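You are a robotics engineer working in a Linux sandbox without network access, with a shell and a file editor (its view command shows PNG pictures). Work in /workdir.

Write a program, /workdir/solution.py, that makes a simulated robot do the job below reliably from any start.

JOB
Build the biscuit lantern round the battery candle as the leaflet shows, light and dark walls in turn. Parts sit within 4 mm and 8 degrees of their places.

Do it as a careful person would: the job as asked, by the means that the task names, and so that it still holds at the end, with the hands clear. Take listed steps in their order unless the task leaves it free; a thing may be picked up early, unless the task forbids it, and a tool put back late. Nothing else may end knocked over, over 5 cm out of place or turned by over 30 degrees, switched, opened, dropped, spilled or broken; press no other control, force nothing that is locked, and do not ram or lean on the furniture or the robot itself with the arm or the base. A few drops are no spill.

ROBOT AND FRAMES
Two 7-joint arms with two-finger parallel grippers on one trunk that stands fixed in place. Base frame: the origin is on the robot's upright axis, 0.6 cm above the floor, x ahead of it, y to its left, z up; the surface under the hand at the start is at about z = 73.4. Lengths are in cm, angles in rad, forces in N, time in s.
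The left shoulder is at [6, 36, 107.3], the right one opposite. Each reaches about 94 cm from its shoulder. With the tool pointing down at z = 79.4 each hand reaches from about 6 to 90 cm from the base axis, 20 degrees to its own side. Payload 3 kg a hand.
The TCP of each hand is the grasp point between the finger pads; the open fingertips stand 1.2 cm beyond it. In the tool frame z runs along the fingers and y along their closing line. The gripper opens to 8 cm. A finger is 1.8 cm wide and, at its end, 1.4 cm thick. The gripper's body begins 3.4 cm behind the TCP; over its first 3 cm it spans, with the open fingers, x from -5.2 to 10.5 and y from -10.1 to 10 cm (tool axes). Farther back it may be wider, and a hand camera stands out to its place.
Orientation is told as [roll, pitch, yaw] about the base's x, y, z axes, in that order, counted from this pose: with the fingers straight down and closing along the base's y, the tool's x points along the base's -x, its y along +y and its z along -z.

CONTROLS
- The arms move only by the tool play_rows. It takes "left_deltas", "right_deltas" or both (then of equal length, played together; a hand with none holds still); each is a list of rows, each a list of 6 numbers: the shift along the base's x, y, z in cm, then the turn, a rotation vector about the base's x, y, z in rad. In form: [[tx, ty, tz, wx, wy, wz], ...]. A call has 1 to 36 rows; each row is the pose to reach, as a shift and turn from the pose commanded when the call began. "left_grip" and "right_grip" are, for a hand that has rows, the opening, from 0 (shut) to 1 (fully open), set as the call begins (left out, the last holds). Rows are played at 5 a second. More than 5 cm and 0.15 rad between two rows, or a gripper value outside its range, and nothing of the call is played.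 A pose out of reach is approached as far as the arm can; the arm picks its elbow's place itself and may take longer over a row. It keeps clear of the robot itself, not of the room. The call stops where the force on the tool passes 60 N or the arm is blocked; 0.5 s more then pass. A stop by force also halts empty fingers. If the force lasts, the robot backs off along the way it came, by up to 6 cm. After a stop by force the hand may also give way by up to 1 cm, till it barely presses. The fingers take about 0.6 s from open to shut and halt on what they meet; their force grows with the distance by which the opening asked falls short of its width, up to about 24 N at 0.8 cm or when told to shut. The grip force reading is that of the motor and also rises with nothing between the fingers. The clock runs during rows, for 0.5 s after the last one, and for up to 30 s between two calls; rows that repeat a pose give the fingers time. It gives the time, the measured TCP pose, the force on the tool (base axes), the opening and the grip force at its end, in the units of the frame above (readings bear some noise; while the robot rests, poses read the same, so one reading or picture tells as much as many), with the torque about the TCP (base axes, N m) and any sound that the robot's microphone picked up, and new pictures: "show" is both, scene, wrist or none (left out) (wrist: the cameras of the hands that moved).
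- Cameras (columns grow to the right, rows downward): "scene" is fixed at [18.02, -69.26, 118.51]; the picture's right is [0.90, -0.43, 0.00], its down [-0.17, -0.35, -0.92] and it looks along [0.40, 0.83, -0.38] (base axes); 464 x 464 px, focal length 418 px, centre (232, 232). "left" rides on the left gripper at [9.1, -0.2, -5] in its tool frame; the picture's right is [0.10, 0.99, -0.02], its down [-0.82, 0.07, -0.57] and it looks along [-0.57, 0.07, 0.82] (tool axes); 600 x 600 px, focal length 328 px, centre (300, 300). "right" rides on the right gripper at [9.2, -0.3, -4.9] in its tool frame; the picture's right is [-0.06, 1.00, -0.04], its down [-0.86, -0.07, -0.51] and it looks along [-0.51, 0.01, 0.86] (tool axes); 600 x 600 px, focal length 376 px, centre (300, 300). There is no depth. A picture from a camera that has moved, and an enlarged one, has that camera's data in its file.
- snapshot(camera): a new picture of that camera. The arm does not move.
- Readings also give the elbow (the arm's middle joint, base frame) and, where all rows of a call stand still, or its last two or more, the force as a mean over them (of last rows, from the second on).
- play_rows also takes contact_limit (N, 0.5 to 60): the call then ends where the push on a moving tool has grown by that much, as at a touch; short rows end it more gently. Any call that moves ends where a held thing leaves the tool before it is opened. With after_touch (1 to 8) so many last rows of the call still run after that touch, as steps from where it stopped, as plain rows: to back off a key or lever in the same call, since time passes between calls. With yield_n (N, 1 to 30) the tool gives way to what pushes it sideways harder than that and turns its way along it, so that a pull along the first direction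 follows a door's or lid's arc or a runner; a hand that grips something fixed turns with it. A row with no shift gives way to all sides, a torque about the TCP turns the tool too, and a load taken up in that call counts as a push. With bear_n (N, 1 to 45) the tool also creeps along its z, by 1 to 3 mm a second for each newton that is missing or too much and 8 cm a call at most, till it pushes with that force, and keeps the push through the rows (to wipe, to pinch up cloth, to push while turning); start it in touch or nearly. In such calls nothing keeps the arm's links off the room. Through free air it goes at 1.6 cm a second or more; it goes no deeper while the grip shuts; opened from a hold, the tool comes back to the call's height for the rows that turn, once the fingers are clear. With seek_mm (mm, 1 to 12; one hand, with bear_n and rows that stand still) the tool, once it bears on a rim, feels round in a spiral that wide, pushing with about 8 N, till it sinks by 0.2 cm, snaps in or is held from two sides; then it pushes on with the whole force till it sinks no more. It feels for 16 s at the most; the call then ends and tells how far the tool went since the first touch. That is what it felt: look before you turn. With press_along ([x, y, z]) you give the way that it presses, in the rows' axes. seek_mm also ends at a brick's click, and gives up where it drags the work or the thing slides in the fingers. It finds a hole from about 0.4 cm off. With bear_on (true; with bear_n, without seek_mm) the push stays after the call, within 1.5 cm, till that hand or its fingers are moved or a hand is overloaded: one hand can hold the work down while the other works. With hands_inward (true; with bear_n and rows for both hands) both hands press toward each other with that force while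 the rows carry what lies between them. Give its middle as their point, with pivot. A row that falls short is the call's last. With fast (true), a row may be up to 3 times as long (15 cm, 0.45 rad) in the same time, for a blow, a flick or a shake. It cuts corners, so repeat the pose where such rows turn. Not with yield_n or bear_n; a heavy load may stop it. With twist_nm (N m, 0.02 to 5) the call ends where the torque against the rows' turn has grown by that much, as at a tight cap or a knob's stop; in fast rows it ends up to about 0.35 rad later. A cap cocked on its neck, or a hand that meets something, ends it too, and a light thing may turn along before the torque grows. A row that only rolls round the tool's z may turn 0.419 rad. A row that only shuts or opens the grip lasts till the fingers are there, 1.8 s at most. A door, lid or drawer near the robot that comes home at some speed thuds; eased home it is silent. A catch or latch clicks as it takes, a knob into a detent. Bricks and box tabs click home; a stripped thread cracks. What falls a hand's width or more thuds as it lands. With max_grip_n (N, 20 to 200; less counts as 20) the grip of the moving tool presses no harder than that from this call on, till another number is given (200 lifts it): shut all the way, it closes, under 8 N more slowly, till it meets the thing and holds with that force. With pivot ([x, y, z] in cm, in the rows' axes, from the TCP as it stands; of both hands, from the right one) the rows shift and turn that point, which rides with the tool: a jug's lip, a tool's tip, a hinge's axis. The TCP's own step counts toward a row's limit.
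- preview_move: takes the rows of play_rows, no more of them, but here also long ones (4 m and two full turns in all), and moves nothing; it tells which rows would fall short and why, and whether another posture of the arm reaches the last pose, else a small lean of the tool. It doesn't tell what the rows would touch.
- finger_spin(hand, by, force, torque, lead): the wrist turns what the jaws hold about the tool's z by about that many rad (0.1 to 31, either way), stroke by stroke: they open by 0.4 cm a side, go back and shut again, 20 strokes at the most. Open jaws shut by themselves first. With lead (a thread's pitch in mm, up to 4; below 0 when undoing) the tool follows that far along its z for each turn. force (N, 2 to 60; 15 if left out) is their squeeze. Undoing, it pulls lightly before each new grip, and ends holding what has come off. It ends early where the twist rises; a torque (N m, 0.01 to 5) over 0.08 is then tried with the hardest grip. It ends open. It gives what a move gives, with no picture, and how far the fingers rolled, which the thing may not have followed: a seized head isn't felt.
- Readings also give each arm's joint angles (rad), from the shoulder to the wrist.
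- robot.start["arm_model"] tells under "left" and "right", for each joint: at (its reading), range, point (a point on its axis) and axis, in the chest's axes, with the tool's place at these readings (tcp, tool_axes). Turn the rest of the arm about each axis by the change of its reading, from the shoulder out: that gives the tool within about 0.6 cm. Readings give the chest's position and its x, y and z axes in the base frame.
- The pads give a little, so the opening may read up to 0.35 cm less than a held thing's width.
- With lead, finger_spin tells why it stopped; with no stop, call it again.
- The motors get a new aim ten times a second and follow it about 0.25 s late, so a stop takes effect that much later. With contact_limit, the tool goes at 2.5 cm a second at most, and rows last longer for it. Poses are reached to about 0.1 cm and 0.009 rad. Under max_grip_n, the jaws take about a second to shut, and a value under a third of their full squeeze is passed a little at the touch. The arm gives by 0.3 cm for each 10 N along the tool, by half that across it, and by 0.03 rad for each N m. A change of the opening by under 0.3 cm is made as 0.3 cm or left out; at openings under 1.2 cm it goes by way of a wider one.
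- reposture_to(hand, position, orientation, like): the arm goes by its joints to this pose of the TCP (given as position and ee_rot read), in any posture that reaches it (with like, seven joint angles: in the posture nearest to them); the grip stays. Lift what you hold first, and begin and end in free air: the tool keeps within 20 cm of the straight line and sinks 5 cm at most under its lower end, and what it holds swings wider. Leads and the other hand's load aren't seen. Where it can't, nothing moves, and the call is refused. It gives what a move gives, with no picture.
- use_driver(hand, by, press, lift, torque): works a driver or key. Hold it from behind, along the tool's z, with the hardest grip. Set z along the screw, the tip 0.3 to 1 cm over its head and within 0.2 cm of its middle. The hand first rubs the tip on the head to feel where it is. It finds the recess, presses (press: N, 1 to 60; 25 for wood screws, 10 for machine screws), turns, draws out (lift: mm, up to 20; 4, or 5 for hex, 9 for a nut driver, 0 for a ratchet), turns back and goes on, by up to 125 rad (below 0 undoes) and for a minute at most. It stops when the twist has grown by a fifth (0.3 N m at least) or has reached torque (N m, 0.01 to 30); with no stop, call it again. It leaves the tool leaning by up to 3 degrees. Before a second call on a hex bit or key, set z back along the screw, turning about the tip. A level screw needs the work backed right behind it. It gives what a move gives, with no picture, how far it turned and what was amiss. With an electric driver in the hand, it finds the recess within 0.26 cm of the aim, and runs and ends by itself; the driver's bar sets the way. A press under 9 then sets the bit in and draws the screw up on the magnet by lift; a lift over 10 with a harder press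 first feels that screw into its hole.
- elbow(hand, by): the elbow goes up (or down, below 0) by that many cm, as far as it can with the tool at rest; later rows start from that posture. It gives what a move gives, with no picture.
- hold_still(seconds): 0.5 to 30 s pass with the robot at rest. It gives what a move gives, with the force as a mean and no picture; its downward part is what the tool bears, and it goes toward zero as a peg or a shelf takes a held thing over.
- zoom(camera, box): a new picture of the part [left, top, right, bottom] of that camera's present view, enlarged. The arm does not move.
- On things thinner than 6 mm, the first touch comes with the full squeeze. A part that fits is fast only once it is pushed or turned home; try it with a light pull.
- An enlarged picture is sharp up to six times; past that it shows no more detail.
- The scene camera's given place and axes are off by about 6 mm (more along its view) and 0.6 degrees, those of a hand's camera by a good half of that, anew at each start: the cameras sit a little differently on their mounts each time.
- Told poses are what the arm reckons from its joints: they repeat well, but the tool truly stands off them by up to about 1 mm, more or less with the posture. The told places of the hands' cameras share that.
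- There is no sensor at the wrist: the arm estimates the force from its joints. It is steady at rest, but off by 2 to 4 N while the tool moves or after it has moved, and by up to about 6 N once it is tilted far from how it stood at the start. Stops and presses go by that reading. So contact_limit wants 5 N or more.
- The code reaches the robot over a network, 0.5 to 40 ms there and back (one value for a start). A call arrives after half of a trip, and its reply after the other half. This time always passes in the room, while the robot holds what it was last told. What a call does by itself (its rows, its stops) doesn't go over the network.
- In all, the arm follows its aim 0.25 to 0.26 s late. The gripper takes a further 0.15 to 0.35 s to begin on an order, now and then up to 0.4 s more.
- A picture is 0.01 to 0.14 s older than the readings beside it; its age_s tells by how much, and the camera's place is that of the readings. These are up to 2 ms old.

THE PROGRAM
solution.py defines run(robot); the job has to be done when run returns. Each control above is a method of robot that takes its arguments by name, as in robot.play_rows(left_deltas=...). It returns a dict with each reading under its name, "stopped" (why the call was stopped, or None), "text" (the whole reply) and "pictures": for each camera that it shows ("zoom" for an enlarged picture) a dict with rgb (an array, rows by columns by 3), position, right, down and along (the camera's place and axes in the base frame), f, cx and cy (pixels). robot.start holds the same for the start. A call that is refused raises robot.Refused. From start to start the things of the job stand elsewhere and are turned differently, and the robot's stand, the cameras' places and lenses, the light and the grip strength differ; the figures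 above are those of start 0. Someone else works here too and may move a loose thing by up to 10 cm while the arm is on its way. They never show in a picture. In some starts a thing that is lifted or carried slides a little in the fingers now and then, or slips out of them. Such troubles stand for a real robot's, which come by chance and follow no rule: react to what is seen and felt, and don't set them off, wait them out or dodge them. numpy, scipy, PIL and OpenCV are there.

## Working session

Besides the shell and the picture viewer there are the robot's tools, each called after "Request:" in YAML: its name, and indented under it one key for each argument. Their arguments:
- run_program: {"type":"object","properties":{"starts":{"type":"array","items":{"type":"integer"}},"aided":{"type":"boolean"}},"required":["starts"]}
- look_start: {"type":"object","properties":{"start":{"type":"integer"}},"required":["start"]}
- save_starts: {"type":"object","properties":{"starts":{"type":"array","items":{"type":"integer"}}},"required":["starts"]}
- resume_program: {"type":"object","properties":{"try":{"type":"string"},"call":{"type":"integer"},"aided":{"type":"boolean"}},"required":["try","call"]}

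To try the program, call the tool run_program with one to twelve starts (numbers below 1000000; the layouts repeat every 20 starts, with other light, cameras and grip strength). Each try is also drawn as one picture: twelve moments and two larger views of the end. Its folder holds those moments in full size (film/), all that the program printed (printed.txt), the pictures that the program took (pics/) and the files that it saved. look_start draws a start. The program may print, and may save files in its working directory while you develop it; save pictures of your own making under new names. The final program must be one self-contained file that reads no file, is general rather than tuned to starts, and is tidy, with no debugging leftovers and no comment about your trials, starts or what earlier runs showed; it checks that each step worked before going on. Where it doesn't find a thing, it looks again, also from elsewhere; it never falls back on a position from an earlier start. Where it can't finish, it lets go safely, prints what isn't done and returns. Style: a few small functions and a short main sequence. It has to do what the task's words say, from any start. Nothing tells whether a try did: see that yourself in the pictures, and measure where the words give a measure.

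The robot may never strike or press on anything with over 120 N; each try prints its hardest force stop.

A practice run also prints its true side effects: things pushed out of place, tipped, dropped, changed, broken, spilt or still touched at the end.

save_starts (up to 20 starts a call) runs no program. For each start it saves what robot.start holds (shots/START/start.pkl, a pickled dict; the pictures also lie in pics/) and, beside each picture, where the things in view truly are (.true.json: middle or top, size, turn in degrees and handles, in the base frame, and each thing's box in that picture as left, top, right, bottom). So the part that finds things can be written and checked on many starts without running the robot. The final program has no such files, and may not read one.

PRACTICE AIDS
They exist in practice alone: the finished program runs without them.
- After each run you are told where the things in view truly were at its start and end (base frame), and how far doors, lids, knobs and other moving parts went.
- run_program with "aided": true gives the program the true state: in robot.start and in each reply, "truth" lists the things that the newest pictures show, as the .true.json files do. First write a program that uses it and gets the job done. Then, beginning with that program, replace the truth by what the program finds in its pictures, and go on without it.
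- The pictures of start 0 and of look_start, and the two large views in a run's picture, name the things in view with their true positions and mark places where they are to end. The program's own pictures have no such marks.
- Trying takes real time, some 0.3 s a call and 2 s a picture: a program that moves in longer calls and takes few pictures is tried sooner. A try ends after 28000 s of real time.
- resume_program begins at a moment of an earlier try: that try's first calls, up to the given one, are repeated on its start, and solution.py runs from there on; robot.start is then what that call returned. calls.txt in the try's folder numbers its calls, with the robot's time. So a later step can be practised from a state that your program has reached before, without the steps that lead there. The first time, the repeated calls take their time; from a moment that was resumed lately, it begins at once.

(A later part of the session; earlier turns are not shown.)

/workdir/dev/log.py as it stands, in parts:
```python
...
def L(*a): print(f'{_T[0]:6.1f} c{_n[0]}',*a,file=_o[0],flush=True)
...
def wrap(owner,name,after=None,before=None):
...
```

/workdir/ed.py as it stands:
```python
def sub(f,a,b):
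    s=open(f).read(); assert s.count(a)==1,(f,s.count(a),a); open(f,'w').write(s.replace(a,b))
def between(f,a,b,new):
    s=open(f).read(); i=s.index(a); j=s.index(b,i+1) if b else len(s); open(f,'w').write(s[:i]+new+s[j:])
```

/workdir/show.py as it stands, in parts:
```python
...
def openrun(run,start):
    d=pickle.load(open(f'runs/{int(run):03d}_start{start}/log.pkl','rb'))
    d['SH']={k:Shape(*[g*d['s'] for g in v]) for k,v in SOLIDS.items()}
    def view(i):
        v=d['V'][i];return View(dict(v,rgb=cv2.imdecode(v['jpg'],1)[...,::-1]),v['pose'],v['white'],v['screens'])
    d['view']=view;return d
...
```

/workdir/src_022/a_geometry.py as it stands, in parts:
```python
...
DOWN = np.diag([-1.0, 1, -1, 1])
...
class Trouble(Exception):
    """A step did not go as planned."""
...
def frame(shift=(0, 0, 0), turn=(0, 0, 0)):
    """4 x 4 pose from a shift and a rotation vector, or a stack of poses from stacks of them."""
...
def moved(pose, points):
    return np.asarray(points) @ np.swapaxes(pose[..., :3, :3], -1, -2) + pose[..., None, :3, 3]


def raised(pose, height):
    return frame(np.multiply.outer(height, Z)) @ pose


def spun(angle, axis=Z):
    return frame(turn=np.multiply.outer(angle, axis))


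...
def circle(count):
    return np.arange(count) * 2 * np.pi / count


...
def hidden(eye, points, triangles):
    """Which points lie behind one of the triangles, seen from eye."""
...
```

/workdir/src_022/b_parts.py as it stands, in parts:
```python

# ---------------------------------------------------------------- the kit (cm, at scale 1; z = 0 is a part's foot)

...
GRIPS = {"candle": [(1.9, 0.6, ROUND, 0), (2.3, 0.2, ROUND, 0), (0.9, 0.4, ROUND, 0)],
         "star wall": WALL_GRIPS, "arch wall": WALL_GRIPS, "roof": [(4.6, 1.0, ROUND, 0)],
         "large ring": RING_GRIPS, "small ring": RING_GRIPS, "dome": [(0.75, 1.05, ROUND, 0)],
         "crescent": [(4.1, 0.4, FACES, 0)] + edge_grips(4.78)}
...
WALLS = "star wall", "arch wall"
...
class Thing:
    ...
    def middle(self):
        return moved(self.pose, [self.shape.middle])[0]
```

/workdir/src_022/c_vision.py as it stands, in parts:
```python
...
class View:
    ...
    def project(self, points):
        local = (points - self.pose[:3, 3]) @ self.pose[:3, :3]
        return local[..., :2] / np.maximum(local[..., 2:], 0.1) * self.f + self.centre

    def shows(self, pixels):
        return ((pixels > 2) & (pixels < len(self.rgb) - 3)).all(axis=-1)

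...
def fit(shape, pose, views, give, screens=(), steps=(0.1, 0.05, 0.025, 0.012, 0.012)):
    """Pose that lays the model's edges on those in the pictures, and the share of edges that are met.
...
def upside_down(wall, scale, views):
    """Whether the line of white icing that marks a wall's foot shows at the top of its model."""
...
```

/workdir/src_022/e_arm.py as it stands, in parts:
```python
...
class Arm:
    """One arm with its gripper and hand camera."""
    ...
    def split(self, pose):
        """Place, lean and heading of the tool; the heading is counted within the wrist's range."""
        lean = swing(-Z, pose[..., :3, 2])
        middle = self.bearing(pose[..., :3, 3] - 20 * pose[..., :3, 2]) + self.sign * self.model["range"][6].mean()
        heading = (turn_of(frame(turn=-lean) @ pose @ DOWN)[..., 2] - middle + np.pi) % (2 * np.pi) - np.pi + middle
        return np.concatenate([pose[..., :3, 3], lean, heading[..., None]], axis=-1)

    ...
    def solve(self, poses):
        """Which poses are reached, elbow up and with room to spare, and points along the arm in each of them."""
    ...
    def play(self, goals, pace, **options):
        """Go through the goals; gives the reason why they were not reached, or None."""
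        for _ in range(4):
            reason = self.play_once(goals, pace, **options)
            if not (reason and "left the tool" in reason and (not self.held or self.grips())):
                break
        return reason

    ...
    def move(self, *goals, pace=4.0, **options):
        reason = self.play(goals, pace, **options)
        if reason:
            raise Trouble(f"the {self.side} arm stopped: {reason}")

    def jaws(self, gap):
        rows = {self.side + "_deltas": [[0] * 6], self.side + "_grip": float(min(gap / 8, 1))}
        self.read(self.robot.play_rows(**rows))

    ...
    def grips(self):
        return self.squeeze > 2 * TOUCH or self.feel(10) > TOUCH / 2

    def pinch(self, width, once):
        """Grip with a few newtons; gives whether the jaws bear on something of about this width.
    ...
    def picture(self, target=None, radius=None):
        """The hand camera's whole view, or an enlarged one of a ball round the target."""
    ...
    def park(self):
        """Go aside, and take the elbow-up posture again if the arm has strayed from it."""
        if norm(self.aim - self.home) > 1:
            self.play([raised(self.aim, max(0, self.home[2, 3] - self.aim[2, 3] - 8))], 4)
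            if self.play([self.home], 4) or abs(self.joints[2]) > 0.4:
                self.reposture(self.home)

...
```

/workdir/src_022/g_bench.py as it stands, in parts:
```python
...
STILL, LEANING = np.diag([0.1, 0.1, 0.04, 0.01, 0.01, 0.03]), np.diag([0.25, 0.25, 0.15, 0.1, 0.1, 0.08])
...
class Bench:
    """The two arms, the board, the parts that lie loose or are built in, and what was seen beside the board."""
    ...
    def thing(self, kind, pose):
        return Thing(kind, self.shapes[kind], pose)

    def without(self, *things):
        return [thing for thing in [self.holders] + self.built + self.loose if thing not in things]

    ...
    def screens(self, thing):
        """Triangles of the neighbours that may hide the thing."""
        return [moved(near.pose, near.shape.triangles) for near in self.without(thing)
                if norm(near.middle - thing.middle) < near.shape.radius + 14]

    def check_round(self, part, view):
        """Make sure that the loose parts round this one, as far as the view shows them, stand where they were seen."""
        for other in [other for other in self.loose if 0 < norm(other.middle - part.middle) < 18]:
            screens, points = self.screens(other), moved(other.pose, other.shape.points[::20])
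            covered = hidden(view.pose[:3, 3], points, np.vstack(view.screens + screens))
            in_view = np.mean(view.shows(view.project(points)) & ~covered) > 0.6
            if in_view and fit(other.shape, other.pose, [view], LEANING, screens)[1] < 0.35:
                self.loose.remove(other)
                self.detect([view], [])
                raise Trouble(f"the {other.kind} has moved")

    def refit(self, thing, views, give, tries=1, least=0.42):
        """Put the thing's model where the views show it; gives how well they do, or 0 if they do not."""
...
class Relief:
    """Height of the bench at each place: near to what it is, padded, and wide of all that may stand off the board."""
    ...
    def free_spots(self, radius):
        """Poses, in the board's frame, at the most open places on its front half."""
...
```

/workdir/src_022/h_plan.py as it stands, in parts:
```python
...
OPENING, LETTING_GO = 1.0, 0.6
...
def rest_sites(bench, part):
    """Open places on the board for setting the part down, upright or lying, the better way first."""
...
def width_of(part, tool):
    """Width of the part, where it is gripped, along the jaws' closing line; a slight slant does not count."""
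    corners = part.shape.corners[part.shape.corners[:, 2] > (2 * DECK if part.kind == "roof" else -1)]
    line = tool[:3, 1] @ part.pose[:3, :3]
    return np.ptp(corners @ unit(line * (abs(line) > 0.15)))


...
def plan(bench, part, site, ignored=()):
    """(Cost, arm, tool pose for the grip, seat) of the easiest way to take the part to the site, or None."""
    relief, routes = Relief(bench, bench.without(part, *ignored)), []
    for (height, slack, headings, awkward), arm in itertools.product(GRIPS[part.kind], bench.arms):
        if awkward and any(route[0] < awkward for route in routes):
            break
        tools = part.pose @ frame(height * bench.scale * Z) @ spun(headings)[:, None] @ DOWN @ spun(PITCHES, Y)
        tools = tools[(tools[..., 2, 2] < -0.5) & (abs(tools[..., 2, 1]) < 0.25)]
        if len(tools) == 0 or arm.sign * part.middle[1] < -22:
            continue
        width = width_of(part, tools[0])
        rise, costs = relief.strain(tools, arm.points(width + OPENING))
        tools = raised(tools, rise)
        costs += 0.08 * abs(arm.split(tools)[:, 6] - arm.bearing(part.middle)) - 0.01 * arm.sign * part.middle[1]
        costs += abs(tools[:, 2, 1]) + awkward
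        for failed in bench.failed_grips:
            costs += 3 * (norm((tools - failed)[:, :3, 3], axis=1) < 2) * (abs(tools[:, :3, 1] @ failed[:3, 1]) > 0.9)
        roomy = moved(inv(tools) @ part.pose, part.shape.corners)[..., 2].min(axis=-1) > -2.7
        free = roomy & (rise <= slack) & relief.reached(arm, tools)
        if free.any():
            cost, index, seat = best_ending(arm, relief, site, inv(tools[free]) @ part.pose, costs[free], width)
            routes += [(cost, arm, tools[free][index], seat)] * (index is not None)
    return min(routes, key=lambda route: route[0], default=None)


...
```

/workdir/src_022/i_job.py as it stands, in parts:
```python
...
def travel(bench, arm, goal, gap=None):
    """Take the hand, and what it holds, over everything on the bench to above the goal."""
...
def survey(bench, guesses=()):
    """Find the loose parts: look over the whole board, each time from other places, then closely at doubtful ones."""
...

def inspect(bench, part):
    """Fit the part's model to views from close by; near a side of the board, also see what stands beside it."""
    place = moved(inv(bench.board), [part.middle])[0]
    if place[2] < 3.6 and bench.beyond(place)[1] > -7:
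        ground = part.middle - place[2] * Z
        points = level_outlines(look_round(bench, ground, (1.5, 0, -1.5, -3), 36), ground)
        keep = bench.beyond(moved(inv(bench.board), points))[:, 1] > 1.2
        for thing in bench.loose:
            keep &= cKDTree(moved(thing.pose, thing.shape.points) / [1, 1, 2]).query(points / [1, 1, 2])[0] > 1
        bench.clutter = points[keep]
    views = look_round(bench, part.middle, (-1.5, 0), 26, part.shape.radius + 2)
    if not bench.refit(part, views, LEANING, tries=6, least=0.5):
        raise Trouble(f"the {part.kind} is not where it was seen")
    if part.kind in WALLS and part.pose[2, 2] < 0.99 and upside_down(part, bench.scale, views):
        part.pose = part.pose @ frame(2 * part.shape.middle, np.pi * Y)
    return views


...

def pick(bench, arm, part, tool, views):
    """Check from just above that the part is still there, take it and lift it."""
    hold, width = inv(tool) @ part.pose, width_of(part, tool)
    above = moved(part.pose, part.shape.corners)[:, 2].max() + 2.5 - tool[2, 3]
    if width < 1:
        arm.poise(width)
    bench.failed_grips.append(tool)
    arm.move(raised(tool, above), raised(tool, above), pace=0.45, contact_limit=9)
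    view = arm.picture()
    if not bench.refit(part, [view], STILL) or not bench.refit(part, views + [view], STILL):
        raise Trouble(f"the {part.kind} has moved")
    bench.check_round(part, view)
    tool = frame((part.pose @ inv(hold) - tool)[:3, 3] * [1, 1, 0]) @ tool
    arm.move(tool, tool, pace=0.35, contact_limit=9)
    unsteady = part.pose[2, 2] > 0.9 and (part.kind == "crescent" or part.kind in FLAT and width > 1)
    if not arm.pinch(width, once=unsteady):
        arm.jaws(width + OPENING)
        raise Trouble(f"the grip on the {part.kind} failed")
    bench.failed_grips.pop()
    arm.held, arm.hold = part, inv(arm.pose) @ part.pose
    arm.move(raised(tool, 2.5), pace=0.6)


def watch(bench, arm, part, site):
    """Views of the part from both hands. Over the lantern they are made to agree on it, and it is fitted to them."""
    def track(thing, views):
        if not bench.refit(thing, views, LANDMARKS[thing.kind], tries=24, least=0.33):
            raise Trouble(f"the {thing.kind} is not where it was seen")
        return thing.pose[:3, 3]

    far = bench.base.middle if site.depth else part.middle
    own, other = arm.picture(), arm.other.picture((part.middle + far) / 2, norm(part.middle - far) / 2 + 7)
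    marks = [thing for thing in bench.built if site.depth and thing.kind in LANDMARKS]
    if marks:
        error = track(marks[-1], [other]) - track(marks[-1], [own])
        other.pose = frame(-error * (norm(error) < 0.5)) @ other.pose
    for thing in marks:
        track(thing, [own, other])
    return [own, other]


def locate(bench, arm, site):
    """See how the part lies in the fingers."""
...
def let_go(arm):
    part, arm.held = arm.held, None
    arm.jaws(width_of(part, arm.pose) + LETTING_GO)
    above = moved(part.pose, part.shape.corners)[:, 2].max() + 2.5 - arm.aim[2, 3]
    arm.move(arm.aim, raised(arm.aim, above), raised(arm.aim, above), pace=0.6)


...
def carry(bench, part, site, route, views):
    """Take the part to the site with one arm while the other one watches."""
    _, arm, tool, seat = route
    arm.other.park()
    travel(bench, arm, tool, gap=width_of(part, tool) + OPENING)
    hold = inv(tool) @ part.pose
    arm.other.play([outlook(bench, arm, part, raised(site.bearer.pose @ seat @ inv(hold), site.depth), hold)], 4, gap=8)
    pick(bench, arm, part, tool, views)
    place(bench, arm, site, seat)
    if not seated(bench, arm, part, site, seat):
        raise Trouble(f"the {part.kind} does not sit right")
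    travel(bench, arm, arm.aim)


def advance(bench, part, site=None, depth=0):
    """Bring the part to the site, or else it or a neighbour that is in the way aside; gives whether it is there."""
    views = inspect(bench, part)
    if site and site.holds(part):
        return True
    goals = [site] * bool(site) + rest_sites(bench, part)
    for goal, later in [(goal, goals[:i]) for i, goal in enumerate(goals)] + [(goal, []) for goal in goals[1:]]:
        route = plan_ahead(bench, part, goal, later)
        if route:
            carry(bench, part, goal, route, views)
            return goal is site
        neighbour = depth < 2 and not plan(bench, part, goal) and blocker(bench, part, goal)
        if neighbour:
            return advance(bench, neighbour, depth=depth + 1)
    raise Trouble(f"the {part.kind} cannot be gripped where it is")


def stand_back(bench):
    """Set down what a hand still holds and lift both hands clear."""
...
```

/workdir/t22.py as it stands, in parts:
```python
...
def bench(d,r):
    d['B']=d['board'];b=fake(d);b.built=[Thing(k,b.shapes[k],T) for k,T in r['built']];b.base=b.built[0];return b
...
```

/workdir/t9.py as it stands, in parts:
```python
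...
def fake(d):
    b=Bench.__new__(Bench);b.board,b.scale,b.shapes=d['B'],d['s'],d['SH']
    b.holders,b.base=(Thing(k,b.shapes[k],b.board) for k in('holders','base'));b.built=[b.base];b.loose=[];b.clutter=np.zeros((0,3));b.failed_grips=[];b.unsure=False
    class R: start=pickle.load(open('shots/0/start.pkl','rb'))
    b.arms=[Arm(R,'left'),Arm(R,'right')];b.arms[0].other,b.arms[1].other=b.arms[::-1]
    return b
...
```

View /workdir/v/a.jpg

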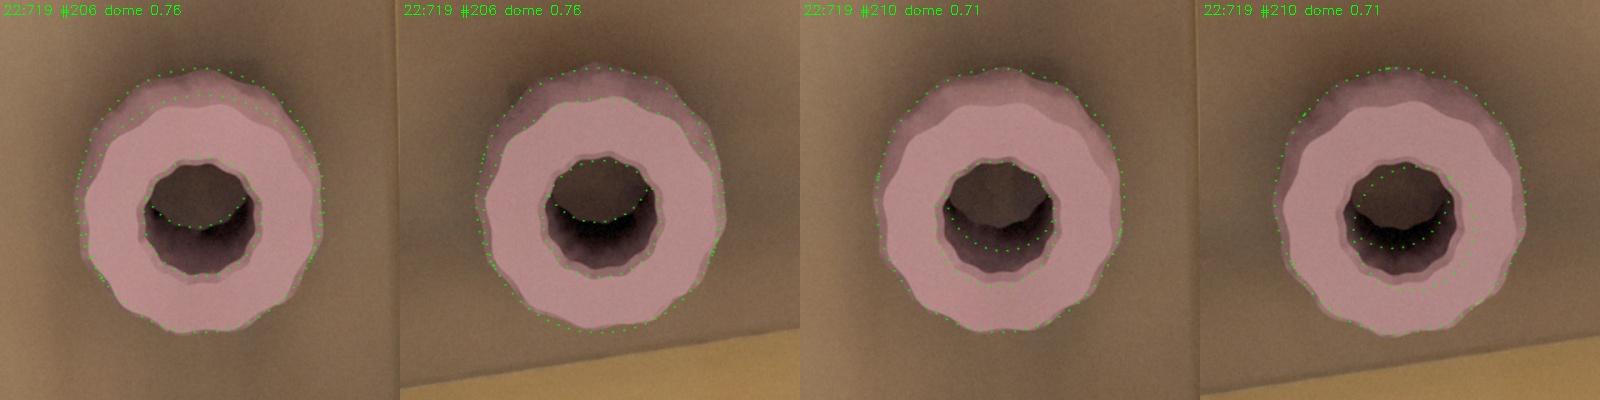

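```bash
cd /workdir && python3 - <<'E'
from ed import *
sub('src/b_parts.py','''        return moved(self.pose, [self.shape.middle])[0]
''','''        return moved(self.pose, [self.shape.middle])[0]

    @property
    def capsized(self):
        """Whether it is the dome on its head, which one hand alone cannot right."""
        return self.kind == "dome" and self.pose[2, 2] < -0.5

    def turned_over(self):
        return Thing(self.kind, self.shape, self.pose @ frame(2 * self.shape.middle, np.pi * Y))
''')
between('src/g_bench.py','    def check_round','                self.loose.remove(other)','''    def in_view(self, thing, view):
        """Share of the thing that the view can show."""
        points = moved(thing.pose, thing.shape.points[::20])
        covered = hidden(view.pose[:3, 3], points, np.vstack(view.screens + self.screens(thing)))
        return np.mean(view.shows(view.project(points)) & ~covered)

    def check_round(self, part, view):
        """Make sure that the loose parts round this one, as far as the view shows them, stand where they were seen."""
        near = [other for other in self.loose if 0 < norm(other.middle - part.middle) < 18]
        for other in [other for other in near if self.in_view(other, view) > 0.6]:
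            if fit(other.shape, other.pose, [view], LEANING, self.screens(other))[1] < 0.35:
''')
sub('src/h_plan.py','''    relief, routes = Relief(bench, bench.without(part, *ignored)), []
''','''    relief, routes = Relief(bench, bench.without(part, *ignored)), []
    part = part.turned_over() if part.capsized else part
''')
sub('src/i_job.py','norm(error) < 0.5','norm(error) < 1.5')
between('src/i_job.py','    if not bench.refit(part, views, LEANING, tries=6, least=0.5)','# ------','''    merit = bench.refit(part, views, LEANING, tries=6, least=0.5)
    if not merit:
        raise Trouble(f"the {part.kind} is not where it was seen")
    find_top(bench, part, views, merit)
    return views


''')
sub('src/i_job.py','def inspect(bench','''def find_top(bench, part, views, merit):
    """Turn the part's model over where the part is, or may just as well be, the other way up."""
    pose = part.pose
    if part.kind == "dome":
        part.pose = part.turned_over().pose
        if bench.refit(part, views, LEANING, tries=6) < merit * 0.85 ** pose[2, 2]:
            part.pose = pose
    elif part.kind in WALLS and pose[2, 2] < 0.99 and upside_down(part, bench.scale, views):
        part.pose = part.turned_over().pose
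    elif part.kind.endswith("ring") and pose[2, 2] < 0:
        part.pose = part.turned_over().pose


def inspect(bench''')
sub('src/i_job.py','''    if not bench.refit(part, [view], STILL) or not bench.refit(part, views + [view], STILL):
''','''    if bench.in_view(part, view) > 0.2 and not all(bench.refit(part, more + [view], STILL) for more in ([], views)):
''')
sub('src/i_job.py','def advance(bench','''def take_over(bench, taker, part):
    """Centre the open jaws on the part that the other hand holds, and grip; gives whether both fingers bear on it."""
    width = width_of(part, taker.pose)
    taker.jaws(width + OPENING)
    if not bench.refit(part, [taker.picture()], STILL, tries=8):
        return False
    for _ in range(8):
        offset = moved(inv(taker.pose), [part.middle])[0, 1]
        if abs(offset) < 0.025:
            break
        taker.move(*[taker.aim @ frame(0.6 * offset * Y)] * 2)
    return taker.pinch(width, once=False) and taker.gap < taker.other.gap + 0.08


def turn_over(bench, part, route, views):
    """Lift the capsized part with one hand, pass it to the other one, which faces it, and set it down upright."""
    giver, taker, tool = route[1], route[1].other, route[2]
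    pick(bench, giver, part, tool, views)
    travel(bench, giver, giver.aim)
    crosswise = np.arctan2(giver.hold[1, 1], giver.hold[1, 0])
    meetings = frame(giver.chest + 46 * X) @ spun(giver.sign * np.pi / 2, X) @ spun(circle(24))
    ends = {giver: meetings @ inv(giver.hold), taker: meetings @ frame(1.2 * Z, crosswise * Z) @ DOWN}
    best = np.argmin(sum(arm.split(ends[arm])[:, 6] ** 2 + 99 * ~arm.solve(ends[arm])[0] for arm in ends))
    giver.move(raised(giver.aim, 8), *[ends[giver][best]] * 2, pace=2)
    taker.move(*[ends[taker][best] @ frame(-8 * Z)] * 2, gap=8)
    locate(bench, giver, rest_sites(bench, part)[0])
    taker.move(*[part.pose @ inv(meetings[best]) @ ends[taker][best]] * 2, pace=0.45, contact_limit=9)
    keeper = taker if any(take_over(bench, taker, part) for _ in range(4)) else giver
    keeper.held, keeper.hold, keeper.other.held = part, inv(keeper.pose) @ part.pose, None
    keeper.other.jaws(keeper.gap + 2 * OPENING)
    keeper.other.move(keeper.other.aim @ frame(-10 * Z), pace=1)
    stand_back(bench)


def advance(bench''')
between('src/i_job.py','    _, arm, tool, seat = route\n','    hold = inv(tool) @ part.pose\n    arm.other','    _, arm, tool, seat = route\n    approach(bench, arm, part, tool)\n')
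sub('src/i_job.py','def pick(bench','''def approach(bench, arm, part, tool):
    arm.other.park()
    travel(bench, arm, tool, gap=width_of(part, tool) + OPENING)


def pick(bench''')
sub('src/i_job.py','    pick(bench, giver, part','    approach(bench, giver, part, tool)\n    pick(bench, giver, part')
sub('src/i_job.py','''        if route:
''','''        if route and part.capsized:
            turn_over(bench, part, route, views)
            return False
        if route:
''')
E
./build.sh && cat > t57.py <<'E'
from show import *
from t9 import fake
O=[]
for f in sorted(glob.glob('runs/02*/log.pkl')):
    s=int(f.split('start')[1].split('/')[0]);d=openrun(f[5:8],s);b=fake(dict(B=d['board'],s=d['s'],SH=d['SH']))
    for n,r in enumerate(d['R']):
        if r['kind'] in GRIPS and len(r['views'])==1 and np.array_equal(r['give'],STILL):
            b.loose=[b.thing(k,T) for k,T in r['others'][2:]]
            O.append((round(float(b.in_view(b.thing(r['kind'],r['before']),d['view'](r['views'][0]))),2),s,n,r['kind'],round(float(r['q']),2),bool(r['r'])))
for o in sorted(O)[:30]: print(o)
print([o for o in O if not o[-1] and o[0]>.2])
E
OMP_NUM_THREADS=1 python3 t57.py
```

```text
(0.0, 706, 107, 'star wall', 0.0, False)
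(0.0, 706, 112, 'star wall', 0.0, False)
(0.0, 706, 130, 'star wall', 0.0, False)
(0.0, 706, 135, 'star wall', 0.0, False)
(0.0, 706, 144, 'star wall', 0.0, False)
(0.0, 706, 154, 'star wall', 0.0, False)
(0.0, 706, 159, 'star wall', 0.0, False)
(0.01, 706, 116, 'star wall', 0.0, False)
(0.02, 706, 121, 'star wall', 0.0, False)
(0.02, 706, 125, 'star wall', 0.0, False)
(0.02, 706, 139, 'star wall', 0.0, False)
(0.02, 706, 149, 'star wall', 0.0, False)
(0.33, 608, 187, 'small ring', 0.9, True)
(0.45, 508, 179, 'small ring', 0.88, True)
(0.46, 701, 60, 'star wall', 0.77, True)
(0.48, 501, 60, 'star wall', 0.76, True)
(0.52, 507, 42, 'star wall', 0.85, True)
(0.68, 704, 191, 'small ring', 0.87, True)
(0.76, 615, 73, 'star wall', 0.83, True)
(0.85, 500, 67, 'star wall', 0.83, True)
(0.87, 515, 64, 'star wall', 0.88, True)
(0.87, 600, 72, 'star wall', 0.87, True)
(0.87, 606, 31, 'star wall', 0.87, True)
(0.87, 719, 98, 'arch wall', 0.85, True)
(0.88, 504, 49, 'star wall', 0.91, True)
(0.88, 516, 129, 'arch wall', 0.92, True)
(0.88, 615, 30, 'star wall', 0.88, True)
(0.88, 704, 49, 'star wall', 0.92, True)
(0.88, 706, 27, 'star wall', 0.86, True)
(0.88, 714, 22, 'star wall', 0.9, True)
[(1.0, 516, 11, 'candle', 0.14, False), (1.0, 608, 240, 'crescent', 0.07, False), (1.0, 615, 94, 'star wall', 0.07, False), (1.0, 716, 138, 'large ring', 0.04, False), (1.0, 717, 251, 'crescent', 0.07, False)]
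```

```bash
cd /workdir && python3 - <<'E'
from ed import *
sub('src/i_job.py','[taker.picture()], STILL, tries=8','[taker.picture()], LEANING, tries=8')
sub('src/i_job.py','    travel(bench, giver, giver.aim)\n','    giver.park()\n')
sub('src/i_job.py','giver.move(raised(giver.aim, 8), *[','giver.move(*[')
E
cat > dev/flip.py <<'E'
wrap(G,'take_over',lambda r,b,bench,t,p:L('TAKE',r,t.gap,t.other.gap,moved(inv(t.pose),[p.middle])[0]))
def _capsize(bench,part):
    views=inspect(bench,part);_,giver,tool,_=plan(bench,part,rest_sites(bench,part)[0]);taker=giver.other
    approach(bench,giver,part,tool);pick(bench,giver,part,tool,views);giver.park()
    crosswise = np.arctan2(giver.hold[1, 1], giver.hold[1, 0])
    meetings = frame(giver.chest + 46 * X) @ spun(-giver.sign * np.pi / 2, X) @ spun(circle(24))
    ends = {giver: meetings @ inv(giver.hold), taker: meetings @ frame(.7 * Z, (crosswise) * Z)}
    best = np.argmin(sum(arm.split(ends[arm])[:, 6] ** 2 + 99 * ~arm.solve(ends[arm])[0] for arm in ends))
    giver.move(*[ends[giver][best]] * 2, pace=2)
    taker.move(*[ends[taker][best] @ frame(-8 * Z)] * 2, gap=8)
    locate(bench, giver, rest_sites(bench, part)[0])
    taker.move(*[part.pose @ inv(meetings[best]) @ ends[taker][best]] * 2, pace=0.45, contact_limit=9)
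    keeper = taker if any(take_over(bench, taker, part) for _ in range(4)) else giver
    keeper.held, keeper.hold, keeper.other.held = part, inv(keeper.pose) @ part.pose, None
    keeper.other.jaws(keeper.gap + 2 * OPENING)
    keeper.other.move(keeper.other.aim @ frame(-10 * Z), pace=1)
    giver.park();taker.park();L('HOLDS',taker.grips())
    P=bench.board@Relief(bench,bench.without(part)).free_spots(4)[0]@frame(2*part.shape.middle+.1*Z,np.pi*Y)
    g=P@spun(circle(12))@inv(taker.hold);g=g[np.argmin(abs(taker.split(g)[:,6]))]
    travel(bench,taker,g);taker.play([g,g],pace=.4,contact_limit=8);let_go(taker);travel(bench,taker,taker.aim)
    part.pose=part.turned_over().pose
def _run(robot):
    left, right = arms = [Arm(robot, "left"), Arm(robot, "right")]
    left.other, right.other = right, left
    bench=Bench(arms);survey(bench)
    for i in range(2):
        part=next(p for p in bench.loose if p.kind=='dome')
        _capsize(bench,part);L('CAPSIZED');advance(bench,part);inspect(bench,part);print('up',part.pose[2,2].round(2));L('UP',part.pose[2,2])
E
./build.sh dev/log.py dev/flip.py
```

```text
(no output)
```

Request:
run_program:
  starts: [720,722,727,728]
  aided: true

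```text
start 720: the program ran to its end; ended at 656 s after 389 calls; force stops 0; side effects: none; picture: runs/023_start720/film.png
truly, at the start (base frame, cm): battery candle middle [51.1, -8.3, 76.4], turned 148.0 degrees; star wall middle [61.9, 33.8, 79.0], turned -96.0 degrees; arch wall middle [55.2, 32.8, 79.0], turned -93.0 degrees; star wall middle [70.6, 23.1, 79.0], turned -93.0 degrees; arch wall middle [52.6, 22.8, 79.0], turned 103.0 degrees; star wall middle [69.7, 34.0, 79.0], turned 82.0 degrees; arch wall middle [60.7, 21.3, 79.0], turned -75.0 degrees; lantern roof middle [69.7, -15.9, 77.9], turned -80.0 degrees; large ring biscuit middle [47.8, 8.9, 75.3], turned 8.0 degrees; small ring biscuit middle [42.5, -19.7, 74.9], turned -103.0 degrees; meringue dome middle [77.4, 0.8, 75.7], turned 79.0 degrees; crescent topper middle [46.1, -17.2, 77.7], turned 38.0 degrees; cookie pack middle [68.5, -31.1, 75.2], turned -93.0 degrees; cookie pack middle [52.2, -31.3, 75.2], turned -82.0 degrees; cookie pack middle [57.6, -41.8, 75.2], turned -87.0 degrees; lantern base middle [64.3, 7.3, 76.1], turned -93.0 degrees
truly, at the end (base frame, cm): battery candle middle [51.1, -8.3, 76.4], turned 148.0 degrees; star wall middle [61.9, 33.8, 79.0], turned -96.0 degrees; arch wall middle [55.2, 32.8, 79.0], turned -93.0 degrees; star wall middle [70.6, 23.1, 79.0], turned -93.0 degrees; arch wall middle [52.6, 22.8, 79.0], turned 103.0 degrees; star wall middle [69.7, 34.0, 79.0], turned 82.0 degrees; arch wall middle [60.7, 21.3, 79.0], turned -75.0 degrees; lantern roof middle [69.7, -15.9, 77.9], turned -80.0 degrees; large ring biscuit middle [47.8, 8.9, 75.3], turned 8.0 degrees; small ring biscuit middle [42.5, -19.7, 74.9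], turned -103.0 degrees; meringue dome middle [51.3, 0.2, 75.7], turned -104.0 degrees; crescent topper middle [46.1, -17.2, 77.7], turned 38.0 degrees; lantern base middle [64.3, 7.3, 76.1], turned -93.0 degrees; wooden parts board middle [62.3, 7.4, 74.7], turned -93.0 degrees; cookie pack middle [45.9, -40.9, 75.2], turned -89.0 degrees; brown carton left bottom flap middle [43.7, -56.2, 74.5], turned to 0.0 degrees (shut 90.0, open 0.0)
truly, parts that move: brown carton left bottom flap turns from 90 (shut) to 0 (open) degrees: 0 at the start, 0 to 0 on the way, 0 at the end
up 1.0
up 1.0

start 722: the program ran to its end; ended at 611 s after 378 calls; force stops 0; side effects: none; picture: runs/023_start722/film.png
truly, at the start (base frame, cm): battery candle middle [50.8, -0.6, 76.8], turned -138.0 degrees; star wall middle [67.8, 16.3, 79.5], turned -98.0 degrees; arch wall middle [62.4, 23.8, 79.5], turned 86.0 degrees; star wall middle [61.7, 15.1, 79.5], turned 86.0 degrees; arch wall middle [54.4, 24.4, 79.5], turned -94.0 degrees; star wall middle [52.1, 14.9, 79.5], turned 91.0 degrees; arch wall middle [68.4, 24.8, 79.5], turned 85.0 degrees; lantern roof middle [67.4, -24.7, 78.4], turned 53.0 degrees; large ring biscuit middle [50.8, -19.3, 75.7], turned 56.0 degrees; small ring biscuit middle [44.5, -11.4, 75.7], turned -120.0 degrees; meringue dome middle [45.8, 18.6, 76.2], turned 38.0 degrees; crescent topper middle [46.7, -28.3, 78.1], turned -103.0 degrees; lantern base middle [63.1, -1.2, 76.6], turned -94.0 degrees; cookie pack middle [67.4, -39.5, 75.5], turned -112.0 degrees; cookie pack middle [45.6, -39.1, 75.5], turned -69.0 degrees; wooden parts board middle [61.1, -1.1, 75.2], turned -94.0 degrees
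truly, at the end (base frame, cm): battery candle middle [50.8, -0.6, 76.8], turned -138.0 degrees; star wall middle [67.8, 16.3, 79.5], turned -98.0 degrees; arch wall middle [62.4, 23.8, 79.5], turned 86.0 degrees; star wall middle [61.7, 15.1, 79.5], turned 86.0 degrees; arch wall middle [54.4, 24.4, 79.5], turned -94.0 degrees; star wall middle [52.1, 14.9, 79.5], turned 91.0 degrees; arch wall middle [68.4, 24.8, 79.5], turned 85.0 degrees; lantern roof middle [67.4, -24.7, 78.4], turned 53.0 degrees; large ring biscuit middle [50.8, -19.4, 75.7], turned 56.0 degrees; small ring biscuit middle [44.5, -11.4, 75.7], turned -120.0 degrees; meringue dome middle [52.5, -10.6, 76.2], turned 11.0 degrees; crescent topper middle [46.7, -28.3, 78.1], turned -103.0 degrees; lantern base middle [63.1, -1.2, 76.6], turned -94.0 degrees; wooden parts board middle [61.1, -1.1, 75.2], turned -94.0 degrees; cookie pack middle [45.6, -39.1, 75.5], turned -69.0 degrees; cookie pack middle [67.4, -39.5, 75.5], turned -112.0 degrees
truly, parts that move: brown carton left bottom flap turns from 90 (shut) to 0 (open) degrees: 0 at the start, 0 to 0 on the way, 0 at the end
up 1.0
up 1.0

start 727: the program ran to its end; ended at 644 s after 382 calls; force stops 0; side effects: none; picture: runs/023_start727/film.png
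truly, at the start (base frame, cm): battery candle middle [55.1, -11.1, 76.0], turned -64.0 degrees; star wall middle [56.0, 36.5, 78.5], turned 98.0 degrees; arch wall middle [45.4, 29.6, 78.5], turned -81.0 degrees; star wall middle [59.7, 28.8, 78.5], turned -96.0 degrees; arch wall middle [46.8, 36.6, 78.5], turned -84.0 degrees; star wall middle [59.4, 36.8, 78.5], turned 93.0 degrees; arch wall middle [54.8, 30.9, 78.5], turned -82.0 degrees; lantern roof middle [69.3, -10.5, 77.4], turned 49.0 degrees; large ring biscuit middle [41.2, -0.2, 74.7], turned -79.0 degrees; small ring biscuit middle [71.9, 6.7, 75.0], turned -11.0 degrees; meringue dome middle [47.4, 22.3, 75.4], turned 103.0 degrees; crescent topper middle [45.1, -12.9, 77.2], turned -38.0 degrees; folded teal t-shirt middle [53.5, 63.2, 76.2], turned -83.0 degrees; cookie pack middle [48.2, -25.9, 75.0], turned -91.0 degrees; cookie pack middle [68.1, -25.7, 75.0], turned -95.0 degrees; folded teal t-shirt middle [54.2, 62.5, 74.2], turned -86.0 degrees
truly, at the end (base frame, cm): battery candle middle [55.1, -11.1, 76.0], turned -64.0 degrees; star wall middle [56.0, 36.5, 78.5], turned 98.0 degrees; arch wall middle [45.4, 29.6, 78.5], turned -81.0 degrees; star wall middle [59.7, 28.8, 78.5], turned -96.0 degrees; arch wall middle [46.7, 36.6, 78.5], turned -84.0 degrees; star wall middle [59.4, 36.8, 78.5], turned 93.0 degrees; arch wall middle [54.8, 30.9, 78.5], turned -82.0 degrees; lantern roof middle [69.3, -10.6, 77.4], turned 49.0 degrees; large ring biscuit middle [41.2, -0.2, 74.7], turned -79.0 degrees; small ring biscuit middle [71.9, 6.7, 75.0], turned -11.0 degrees; meringue dome middle [52.6, -0.6, 75.4], turned 10.0 degrees; crescent topper middle [45.1, -12.9, 77.2], turned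 -38.0 degrees; lantern base middle [58.8, 14.4, 75.8], turned -84.0 degrees; wooden parts board middle [57.0, 14.2, 74.5], turned -84.0 degrees; cookie pack middle [48.2, -25.9, 75.0], turned -91.0 degrees; cookie pack middle [68.1, -25.7, 75.0], turned -95.0 degrees
truly, parts that move: brown carton left bottom flap turns from 90 (shut) to 0 (open) degrees: 0 at the start, 0 to 0 on the way, 0 at the end; brown carton front bottom flap turns from 90 (shut) to 0 (open) degrees: 0 at the start, 0 to 0 on the way, 0 at the end
up 1.0
up 1.0

start 728: the program ran to its end; ended at 664 s after 397 calls; force stops 0; side effects: none; picture: runs/023_start728/film.png
truly, at the start (base frame, cm): battery candle middle [85.4, 26.1, 77.0], turned 62.0 degrees; star wall middle [61.4, 33.4, 79.6], turned -105.0 degrees; arch wall middle [69.9, 29.3, 79.6], turned -81.0 degrees; star wall middle [72.7, 40.3, 79.6], turned -84.0 degrees; arch wall middle [77.0, 33.1, 79.6], turned 81.0 degrees; star wall middle [79.0, 40.3, 79.6], turned 91.0 degrees; arch wall middle [65.2, 39.7, 79.6], turned -86.0 degrees; lantern roof middle [76.3, -3.0, 78.5], turned 146.0 degrees; large ring biscuit middle [55.7, 29.5, 76.0], turned -175.0 degrees; small ring biscuit middle [64.0, -9.5, 76.0], turned 118.0 degrees; meringue dome middle [59.3, 39.3, 76.4], turned 84.0 degrees; crescent topper middle [60.4, -7.4, 78.3], turned 90.0 degrees; cookie pack middle [65.0, -21.6, 76.0], turned -87.0 degrees; cookie pack middle [59.4, -34.6, 76.0], turned -90.0 degrees; cookie pack middle [80.8, -21.8, 77.0], turned -138.0 degrees
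truly, at the end (base frame, cm): battery candle middle [85.4, 26.1, 77.0], turned 62.0 degrees; star wall middle [61.4, 33.4, 79.6], turned -105.0 degrees; arch wall middle [69.9, 29.3, 79.6], turned -81.0 degrees; star wall middle [72.7, 40.3, 79.6], turned -84.0 degrees; arch wall middle [77.0, 33.1, 79.6], turned 81.0 degrees; star wall middle [79.0, 40.3, 79.6], turned 91.0 degrees; arch wall middle [65.2, 39.7, 79.6], turned -86.0 degrees; lantern roof middle [76.3, -3.0, 78.5], turned 146.0 degrees; large ring biscuit middle [55.7, 29.5, 76.0], turned -175.0 degrees; small ring biscuit middle [64.0, -9.5, 76.0], turned 118.0 degrees; meringue dome middle [62.8, 4.2, 76.4], turned -180.0 degrees; crescent topper middle [60.4, -7.4, 78.3], turned 90.0 degrees; lantern base middle [74.2, 16.0, 76.8], turned -89.0 degrees; wooden parts board middle [72.2, 16.0, 75.4], turned -89.0 degrees; cookie pack middle [65.0, -21.6, 76.0], turned -87.0 degrees; cookie pack middle [80.8, -21.8, 77.0], turned -138.0 degrees
truly, parts that move: brown carton left bottom flap turns from 90 (shut) to 0 (open) degrees: 0 at the start, 0 to 0 on the way, 0 at the end; brown carton front bottom flap turns from 90 (shut) to 0 (open) degrees: 0 at the start, 0 to 0 on the way, 0 at the end; brown carton left wall turns from 90 (shut) to 0 (open) degrees: 2 at the start, 2 to 2 on the way, 2 at the end
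up 1.0
up 1.0
```

```bash
cd /workdir; grep -h "TAKE\|SQUEEZE\|TROUBLE\|FAIL\|SOUND\|short" runs/023_*/log.txt | cut -c1-150; awk '/CAPSIZED/{f=1} f' runs/023_start720/log.txt | grep -v "plan\|feel" | head -32 | cut -c1-170
```

```text
 200.2 c118 TAKE True 3.46 3.43 [0.01 0.02 0.45]
 349.1 c203 TAKE True 3.43 3.43 [-0.11  0.03  0.22]
 478.4 c283 TAKE True 3.4 3.4 [-0.11 -0.01  0.45]
 614.2 c370 TAKE True 3.4 3.4 [-0.18 -0.    0.22]
 185.9 c117 TAKE True 3.46 3.46 [-0.04  0.01  0.48]
 311.3 c202 TAKE True 3.38 3.38 [-0.12 -0.01  0.25]
 446.8 c286 TAKE True 3.48 3.46 [ 0.02 -0.01  0.5 ]
 562.4 c358 TAKE True 3.48 3.46 [-0.04 -0.01  0.21]
 205.0 c121 TAKE True 3.21 3.21 [-0.01 -0.    0.3 ]
 330.0 c201 TAKE True 3.21 3.21 [-0.12  0.09  0.21]
 473.3 c289 TAKE True 3.18 3.18 [-0.04 -0.07  0.39]
 594.8 c362 TAKE True 3.18 3.18 [-0.09 -0.    0.16]
 206.7 c123 TAKE True 3.3 3.3 [-0.06  0.01  0.35]
 331.3 c202 TAKE True 3.3 3.3 [0.05 0.02 0.1 ]
 483.4 c296 TAKE True 3.25 3.25 [-0.06 -0.01  0.37]
 610.9 c377 TAKE True 3.23 3.25 [ 0.04 -0.01  0.12]
 231.0 c129 CAPSIZED
 251.6 c139 scan#8 15497
 262.9 c142 REPOSTURE right [-2.309, 0.922, 2.255, 2.559, -0.691, 1.347, 0.386] [-0.213, -0.564, -0.005, 2.613, 0.0, 1.087, -0.216] None
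 270.7 c146    fit#9 dome q0.69 col0.72 n2 [0.04 0.09 0.49 | 4.4 -5.4 0.1] 
 270.7 c146    fit#10 dome q0.80 col0.76 n1 [0.03 -0.02 -0.52 | -5.8 6.0 -0.0] 
 277.6 c148   play right {'contact_limit': 9} miss [-0.02 -0.02 -0.03 | 0.2 0.1 -0.1] gap 4.51 0.0 F [-0.8  1.8  0.6] 
 277.6 c149    fit#11 dome q0.74 col0.69 n1 [-0.04 0.08 -0.04 | 0.3 0.2 0.0] 
 277.6 c149    fit#12 dome q0.79 col0.72 n1 [0.04 -0.04 -0.06 | 0.1 0.1 -0.1] 
 280.5 c150   play right {'contact_limit': 9} miss [-0.07 0.02 0.02 | 0.2 0.1 -0.1] gap 4.51 0.0 F [-0.7  1.7  1.2] 
 303.6 c171 PINCH 3.53 3.43 2.6 True 23s
 310.9 c175 REPOSTURE right [0.34, -0.642, -0.511, 2.602, -0.326, 1.138, 0.056] [-0.208, -0.559, -0.009, 2.611, -0.003, 1.093, -0.215] None
 320.3 c179    fit#13 dome q0.88 col0.56 n1 [-0.00 0.01 -0.02 | 1.8 0.0 0.9] 
 320.3 c179   slip [-0.03 -0.02 0.01 | -0.6 1.9 0.0]
 324.9 c180   play left {'contact_limit': 9} miss [-0.00 0.04 -0.01 | 0.3 0.1 -0.2] gap 7.99 0.0 F [ 2.3 -1.   1. ] 
 326.2 c182    fit#14 dome q0.93 col0.32 n1 [0.10 -0.10 0.04 | 0.4 0.5 -1.5] 
 349.1 c203 PINCH 3.53 3.43 2.8 True 23s
 349.1 c203 TAKE True 3.43 3.43 [-0.11  0.03  0.22]
 373.1 c211   play left {'contact_limit': 8} miss [-0.00 -0.01 0.02 | 0.0 -0.3 -0.1] gap 3.43 2.2 F [-0.7 -0.7  0.4] 
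 390.5 c222    fit#15 dome q0.78 col0.84 n1 [-0.06 0.04 0.08 | 0.5 0.2 -0.3] 
 390.5 c222    fit#16 dome q0.54 col0.76 n6 [0.03 0.14 -0.62 | 12.1 -7.5 1.8] 
 390.5 c222 UP 0.999982265686109
 398.2 c226    fit#17 dome q0.78 col0.84 n1 [-0.00 -0.04 -0.04 | -0.0 0.0 0.2] 
 398.2 c226    fit#18 dome q0.55 col0.75 n6 [0.03 0.14 -0.61 | 12.9 -6.4 1.7] 
 404.8 c228   play left {'contact_limit': 9} miss [-0.03 -0.01 -0.04 | 0.2 0.3 -0.1] gap 4.51 0.1 F [-1.2 -1.3 -0.7] 
 404.8 c229    fit#19 dome q0.88 col0.79 n1 [-0.01 -0.00 -0.02 | 0.0 0.1 -0.0] 
 404.8 c229    fit#20 dome q0.81 col0.81 n1 [0.01 -0.01 -0.01 | 0.0 -0.0 -0.1] 
 407.7 c230   play left {'contact_limit': 9} miss [-0.03 -0.00 0.03 | 0.2 0.3 -0.1] gap 4.51 0.2 F [ 0.2 -1.1  1. ] 
 431.2 c251 PINCH 3.53 3.4 2.6 True 24s
 440.6 c255 REPOSTURE left [0.38, -0.651, -0.543, 2.597, -0.351, 1.145, 0.077] [-0.211, -0.559, -0.009, 2.609, -0.003, 1.089, -0.213] None
 449.9 c259    fit#21 dome q0.78 col0.59 n1 [-0.07 0.01 0.07 | -1.4 -0.0 -0.8] 
 449.9 c259   slip [0.09 0.00 -0.01 | 0.4 1.6 0.0]
 454.4 c260   play right {'contact_limit': 9} miss [0.01 -0.03 0.05 | -0.1 0.0 -0.0] gap 7.99 0.0 F [-1.6 -2.1  1.6] 
```

View /workdir/runs/023_start720/film.png

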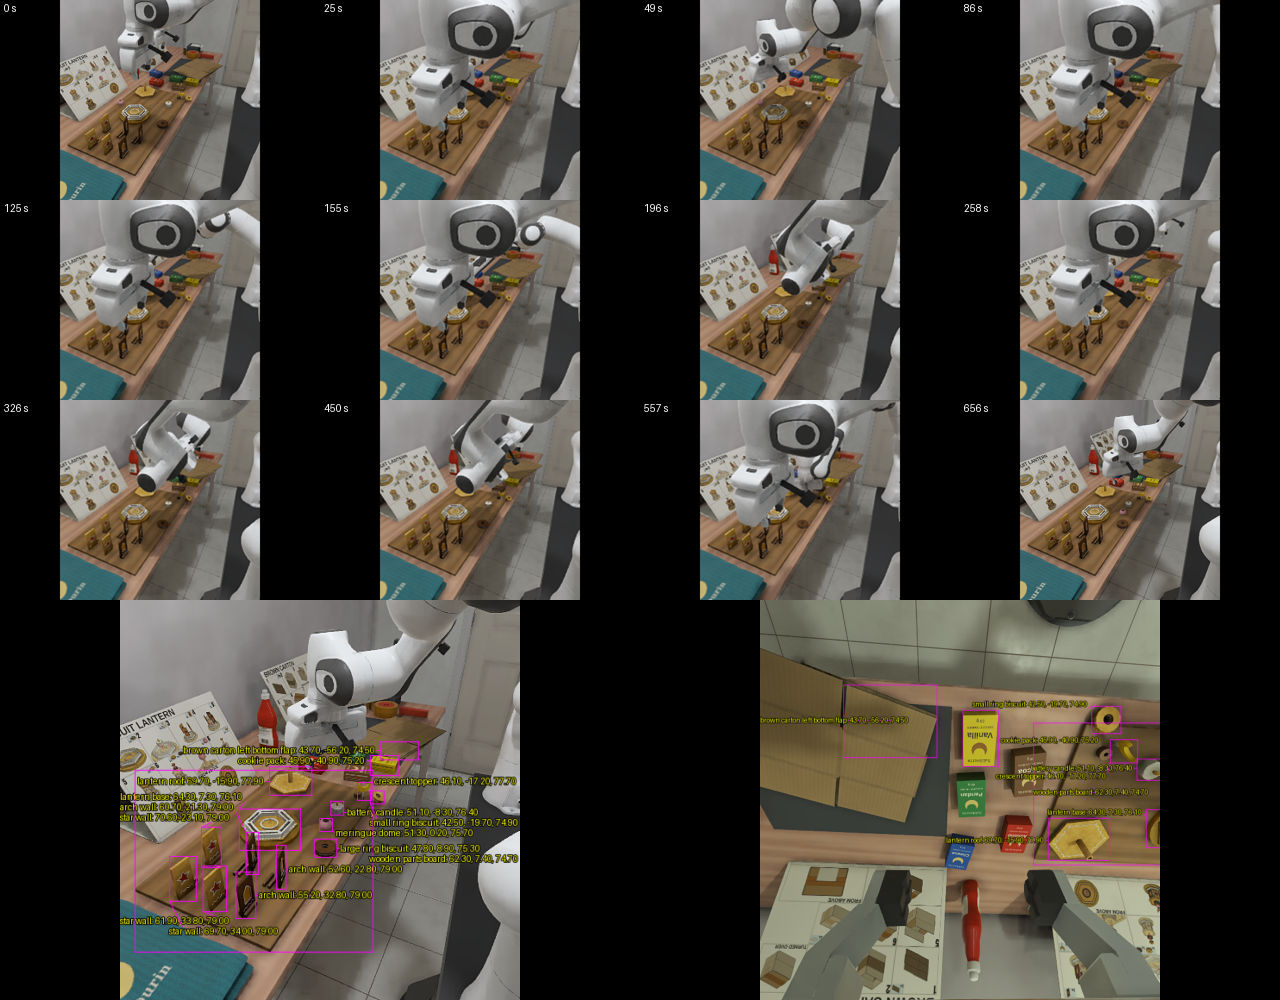

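```bash
cd /workdir && grep -H "SOUND" -A1 runs/009*/log.txt runs/01[5-9]*/log.txt runs/02*/log.txt | grep -v "^--" | grep "left the tool" | cut -c1-190; echo; grep -H "TROUBLE" runs/01[89]*/log.txt runs/02[0-2]*/log.txt | grep "slipped\|left the tool\|not show" | cut -c1-140; grep -A4 "1306.9 c831 TROUBLE" runs/022_start716/log.txt | cut -c1-250; grep "large ring" runs/022_start716/log.txt | grep plan | cut -c1-160 | tail -4
```

```text
runs/018_start317/log.txt-1055.4 c722   play right {'contact_limit': 8} miss [0.02 -0.07 -0.00 | 0.1 0.2 -0.1] gap 0.65 0.0 F [-0.8 -0.8 -0.1] stopped in row 14 (right hand): the held thing 
runs/022_start716/log.txt-1296.8 c821   play right {} miss [7.80 -12.41 -1.55 | -2.9 -0.0 -13.9] gap 5.18 0.1 F [-0.8  0.2 -0.8] stopped in row 8 (right hand): the held thing left the tool; 

runs/018_start311/log.txt: 196.7 c104 TROUBLE the right arm stopped: stopped in row 4 (right hand): the held thing left the tool; the comman
runs/019_start318/log.txt: 745.4 c493 TROUBLE the small ring does not show in the fingers
runs/019_start318/log.txt: 859.9 c562 TROUBLE the small ring does not show in the fingers
runs/020_start518/log.txt: 759.7 c515 TROUBLE the small ring has slipped out of the fingers
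runs/022_start716/log.txt:1306.9 c831 TROUBLE the right arm stopped: stopped in row 8 (right hand): the held thing left the tool; the comman
1306.9 c831 TROUBLE the right arm stopped: stopped in row 8 (right hand): the held thing left the tool; the commanded pose is now the measured one
1320.1 c843   feel 5.18 0.1
1352.5 c865 survey#205 [('dome', 59.6, 18.5, 75.9, 0), ('small', 63.1, -8.1, 75.5, 0), ('large', 70.8, -3.0, 75.5, 1), ('cresc', 54.2, -12.6, 77.9, 0), (8,)]  []
1352.5 c865 plan large ring cost 1.40 right [70.78 -2.97 76.43  0.13 -0.11  0.    0.76] [72.14 11.78 87.21  0.08 -0.16  0.    0.49] 0.4s
1372.6 c871    fit#206 large ring q0.90 col0.71 n1 [-0.02 -0.01 0.08 | -0.4 -1.4 -0.7] 
1244.8 c787 plan large ring cost 1.39 right [70.83 -2.83 76.37  0.12 -0.13  0.    0.74] [72.15 11.77 87.1   0.08 -0.16  0.    0.49] 0.5s
1258.2 c793 plan large ring cost 1.41 right [70.9  -2.88 76.4   0.13 -0.13  0.    0.73] [72.15 11.78 87.2   0.08 -0.16  0.    0.49] 0.4s
1352.5 c865 plan large ring cost 1.40 right [70.78 -2.97 76.43  0.13 -0.11  0.    0.76] [72.14 11.78 87.21  0.08 -0.16  0.    0.49] 0.4s
1372.6 c871 plan large ring cost 1.41 right [70.77 -2.98 76.39  0.12 -0.14  0.    0.75] [72.16 11.77 87.09  0.08 -0.16  0.    0.49] 0.4s
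```

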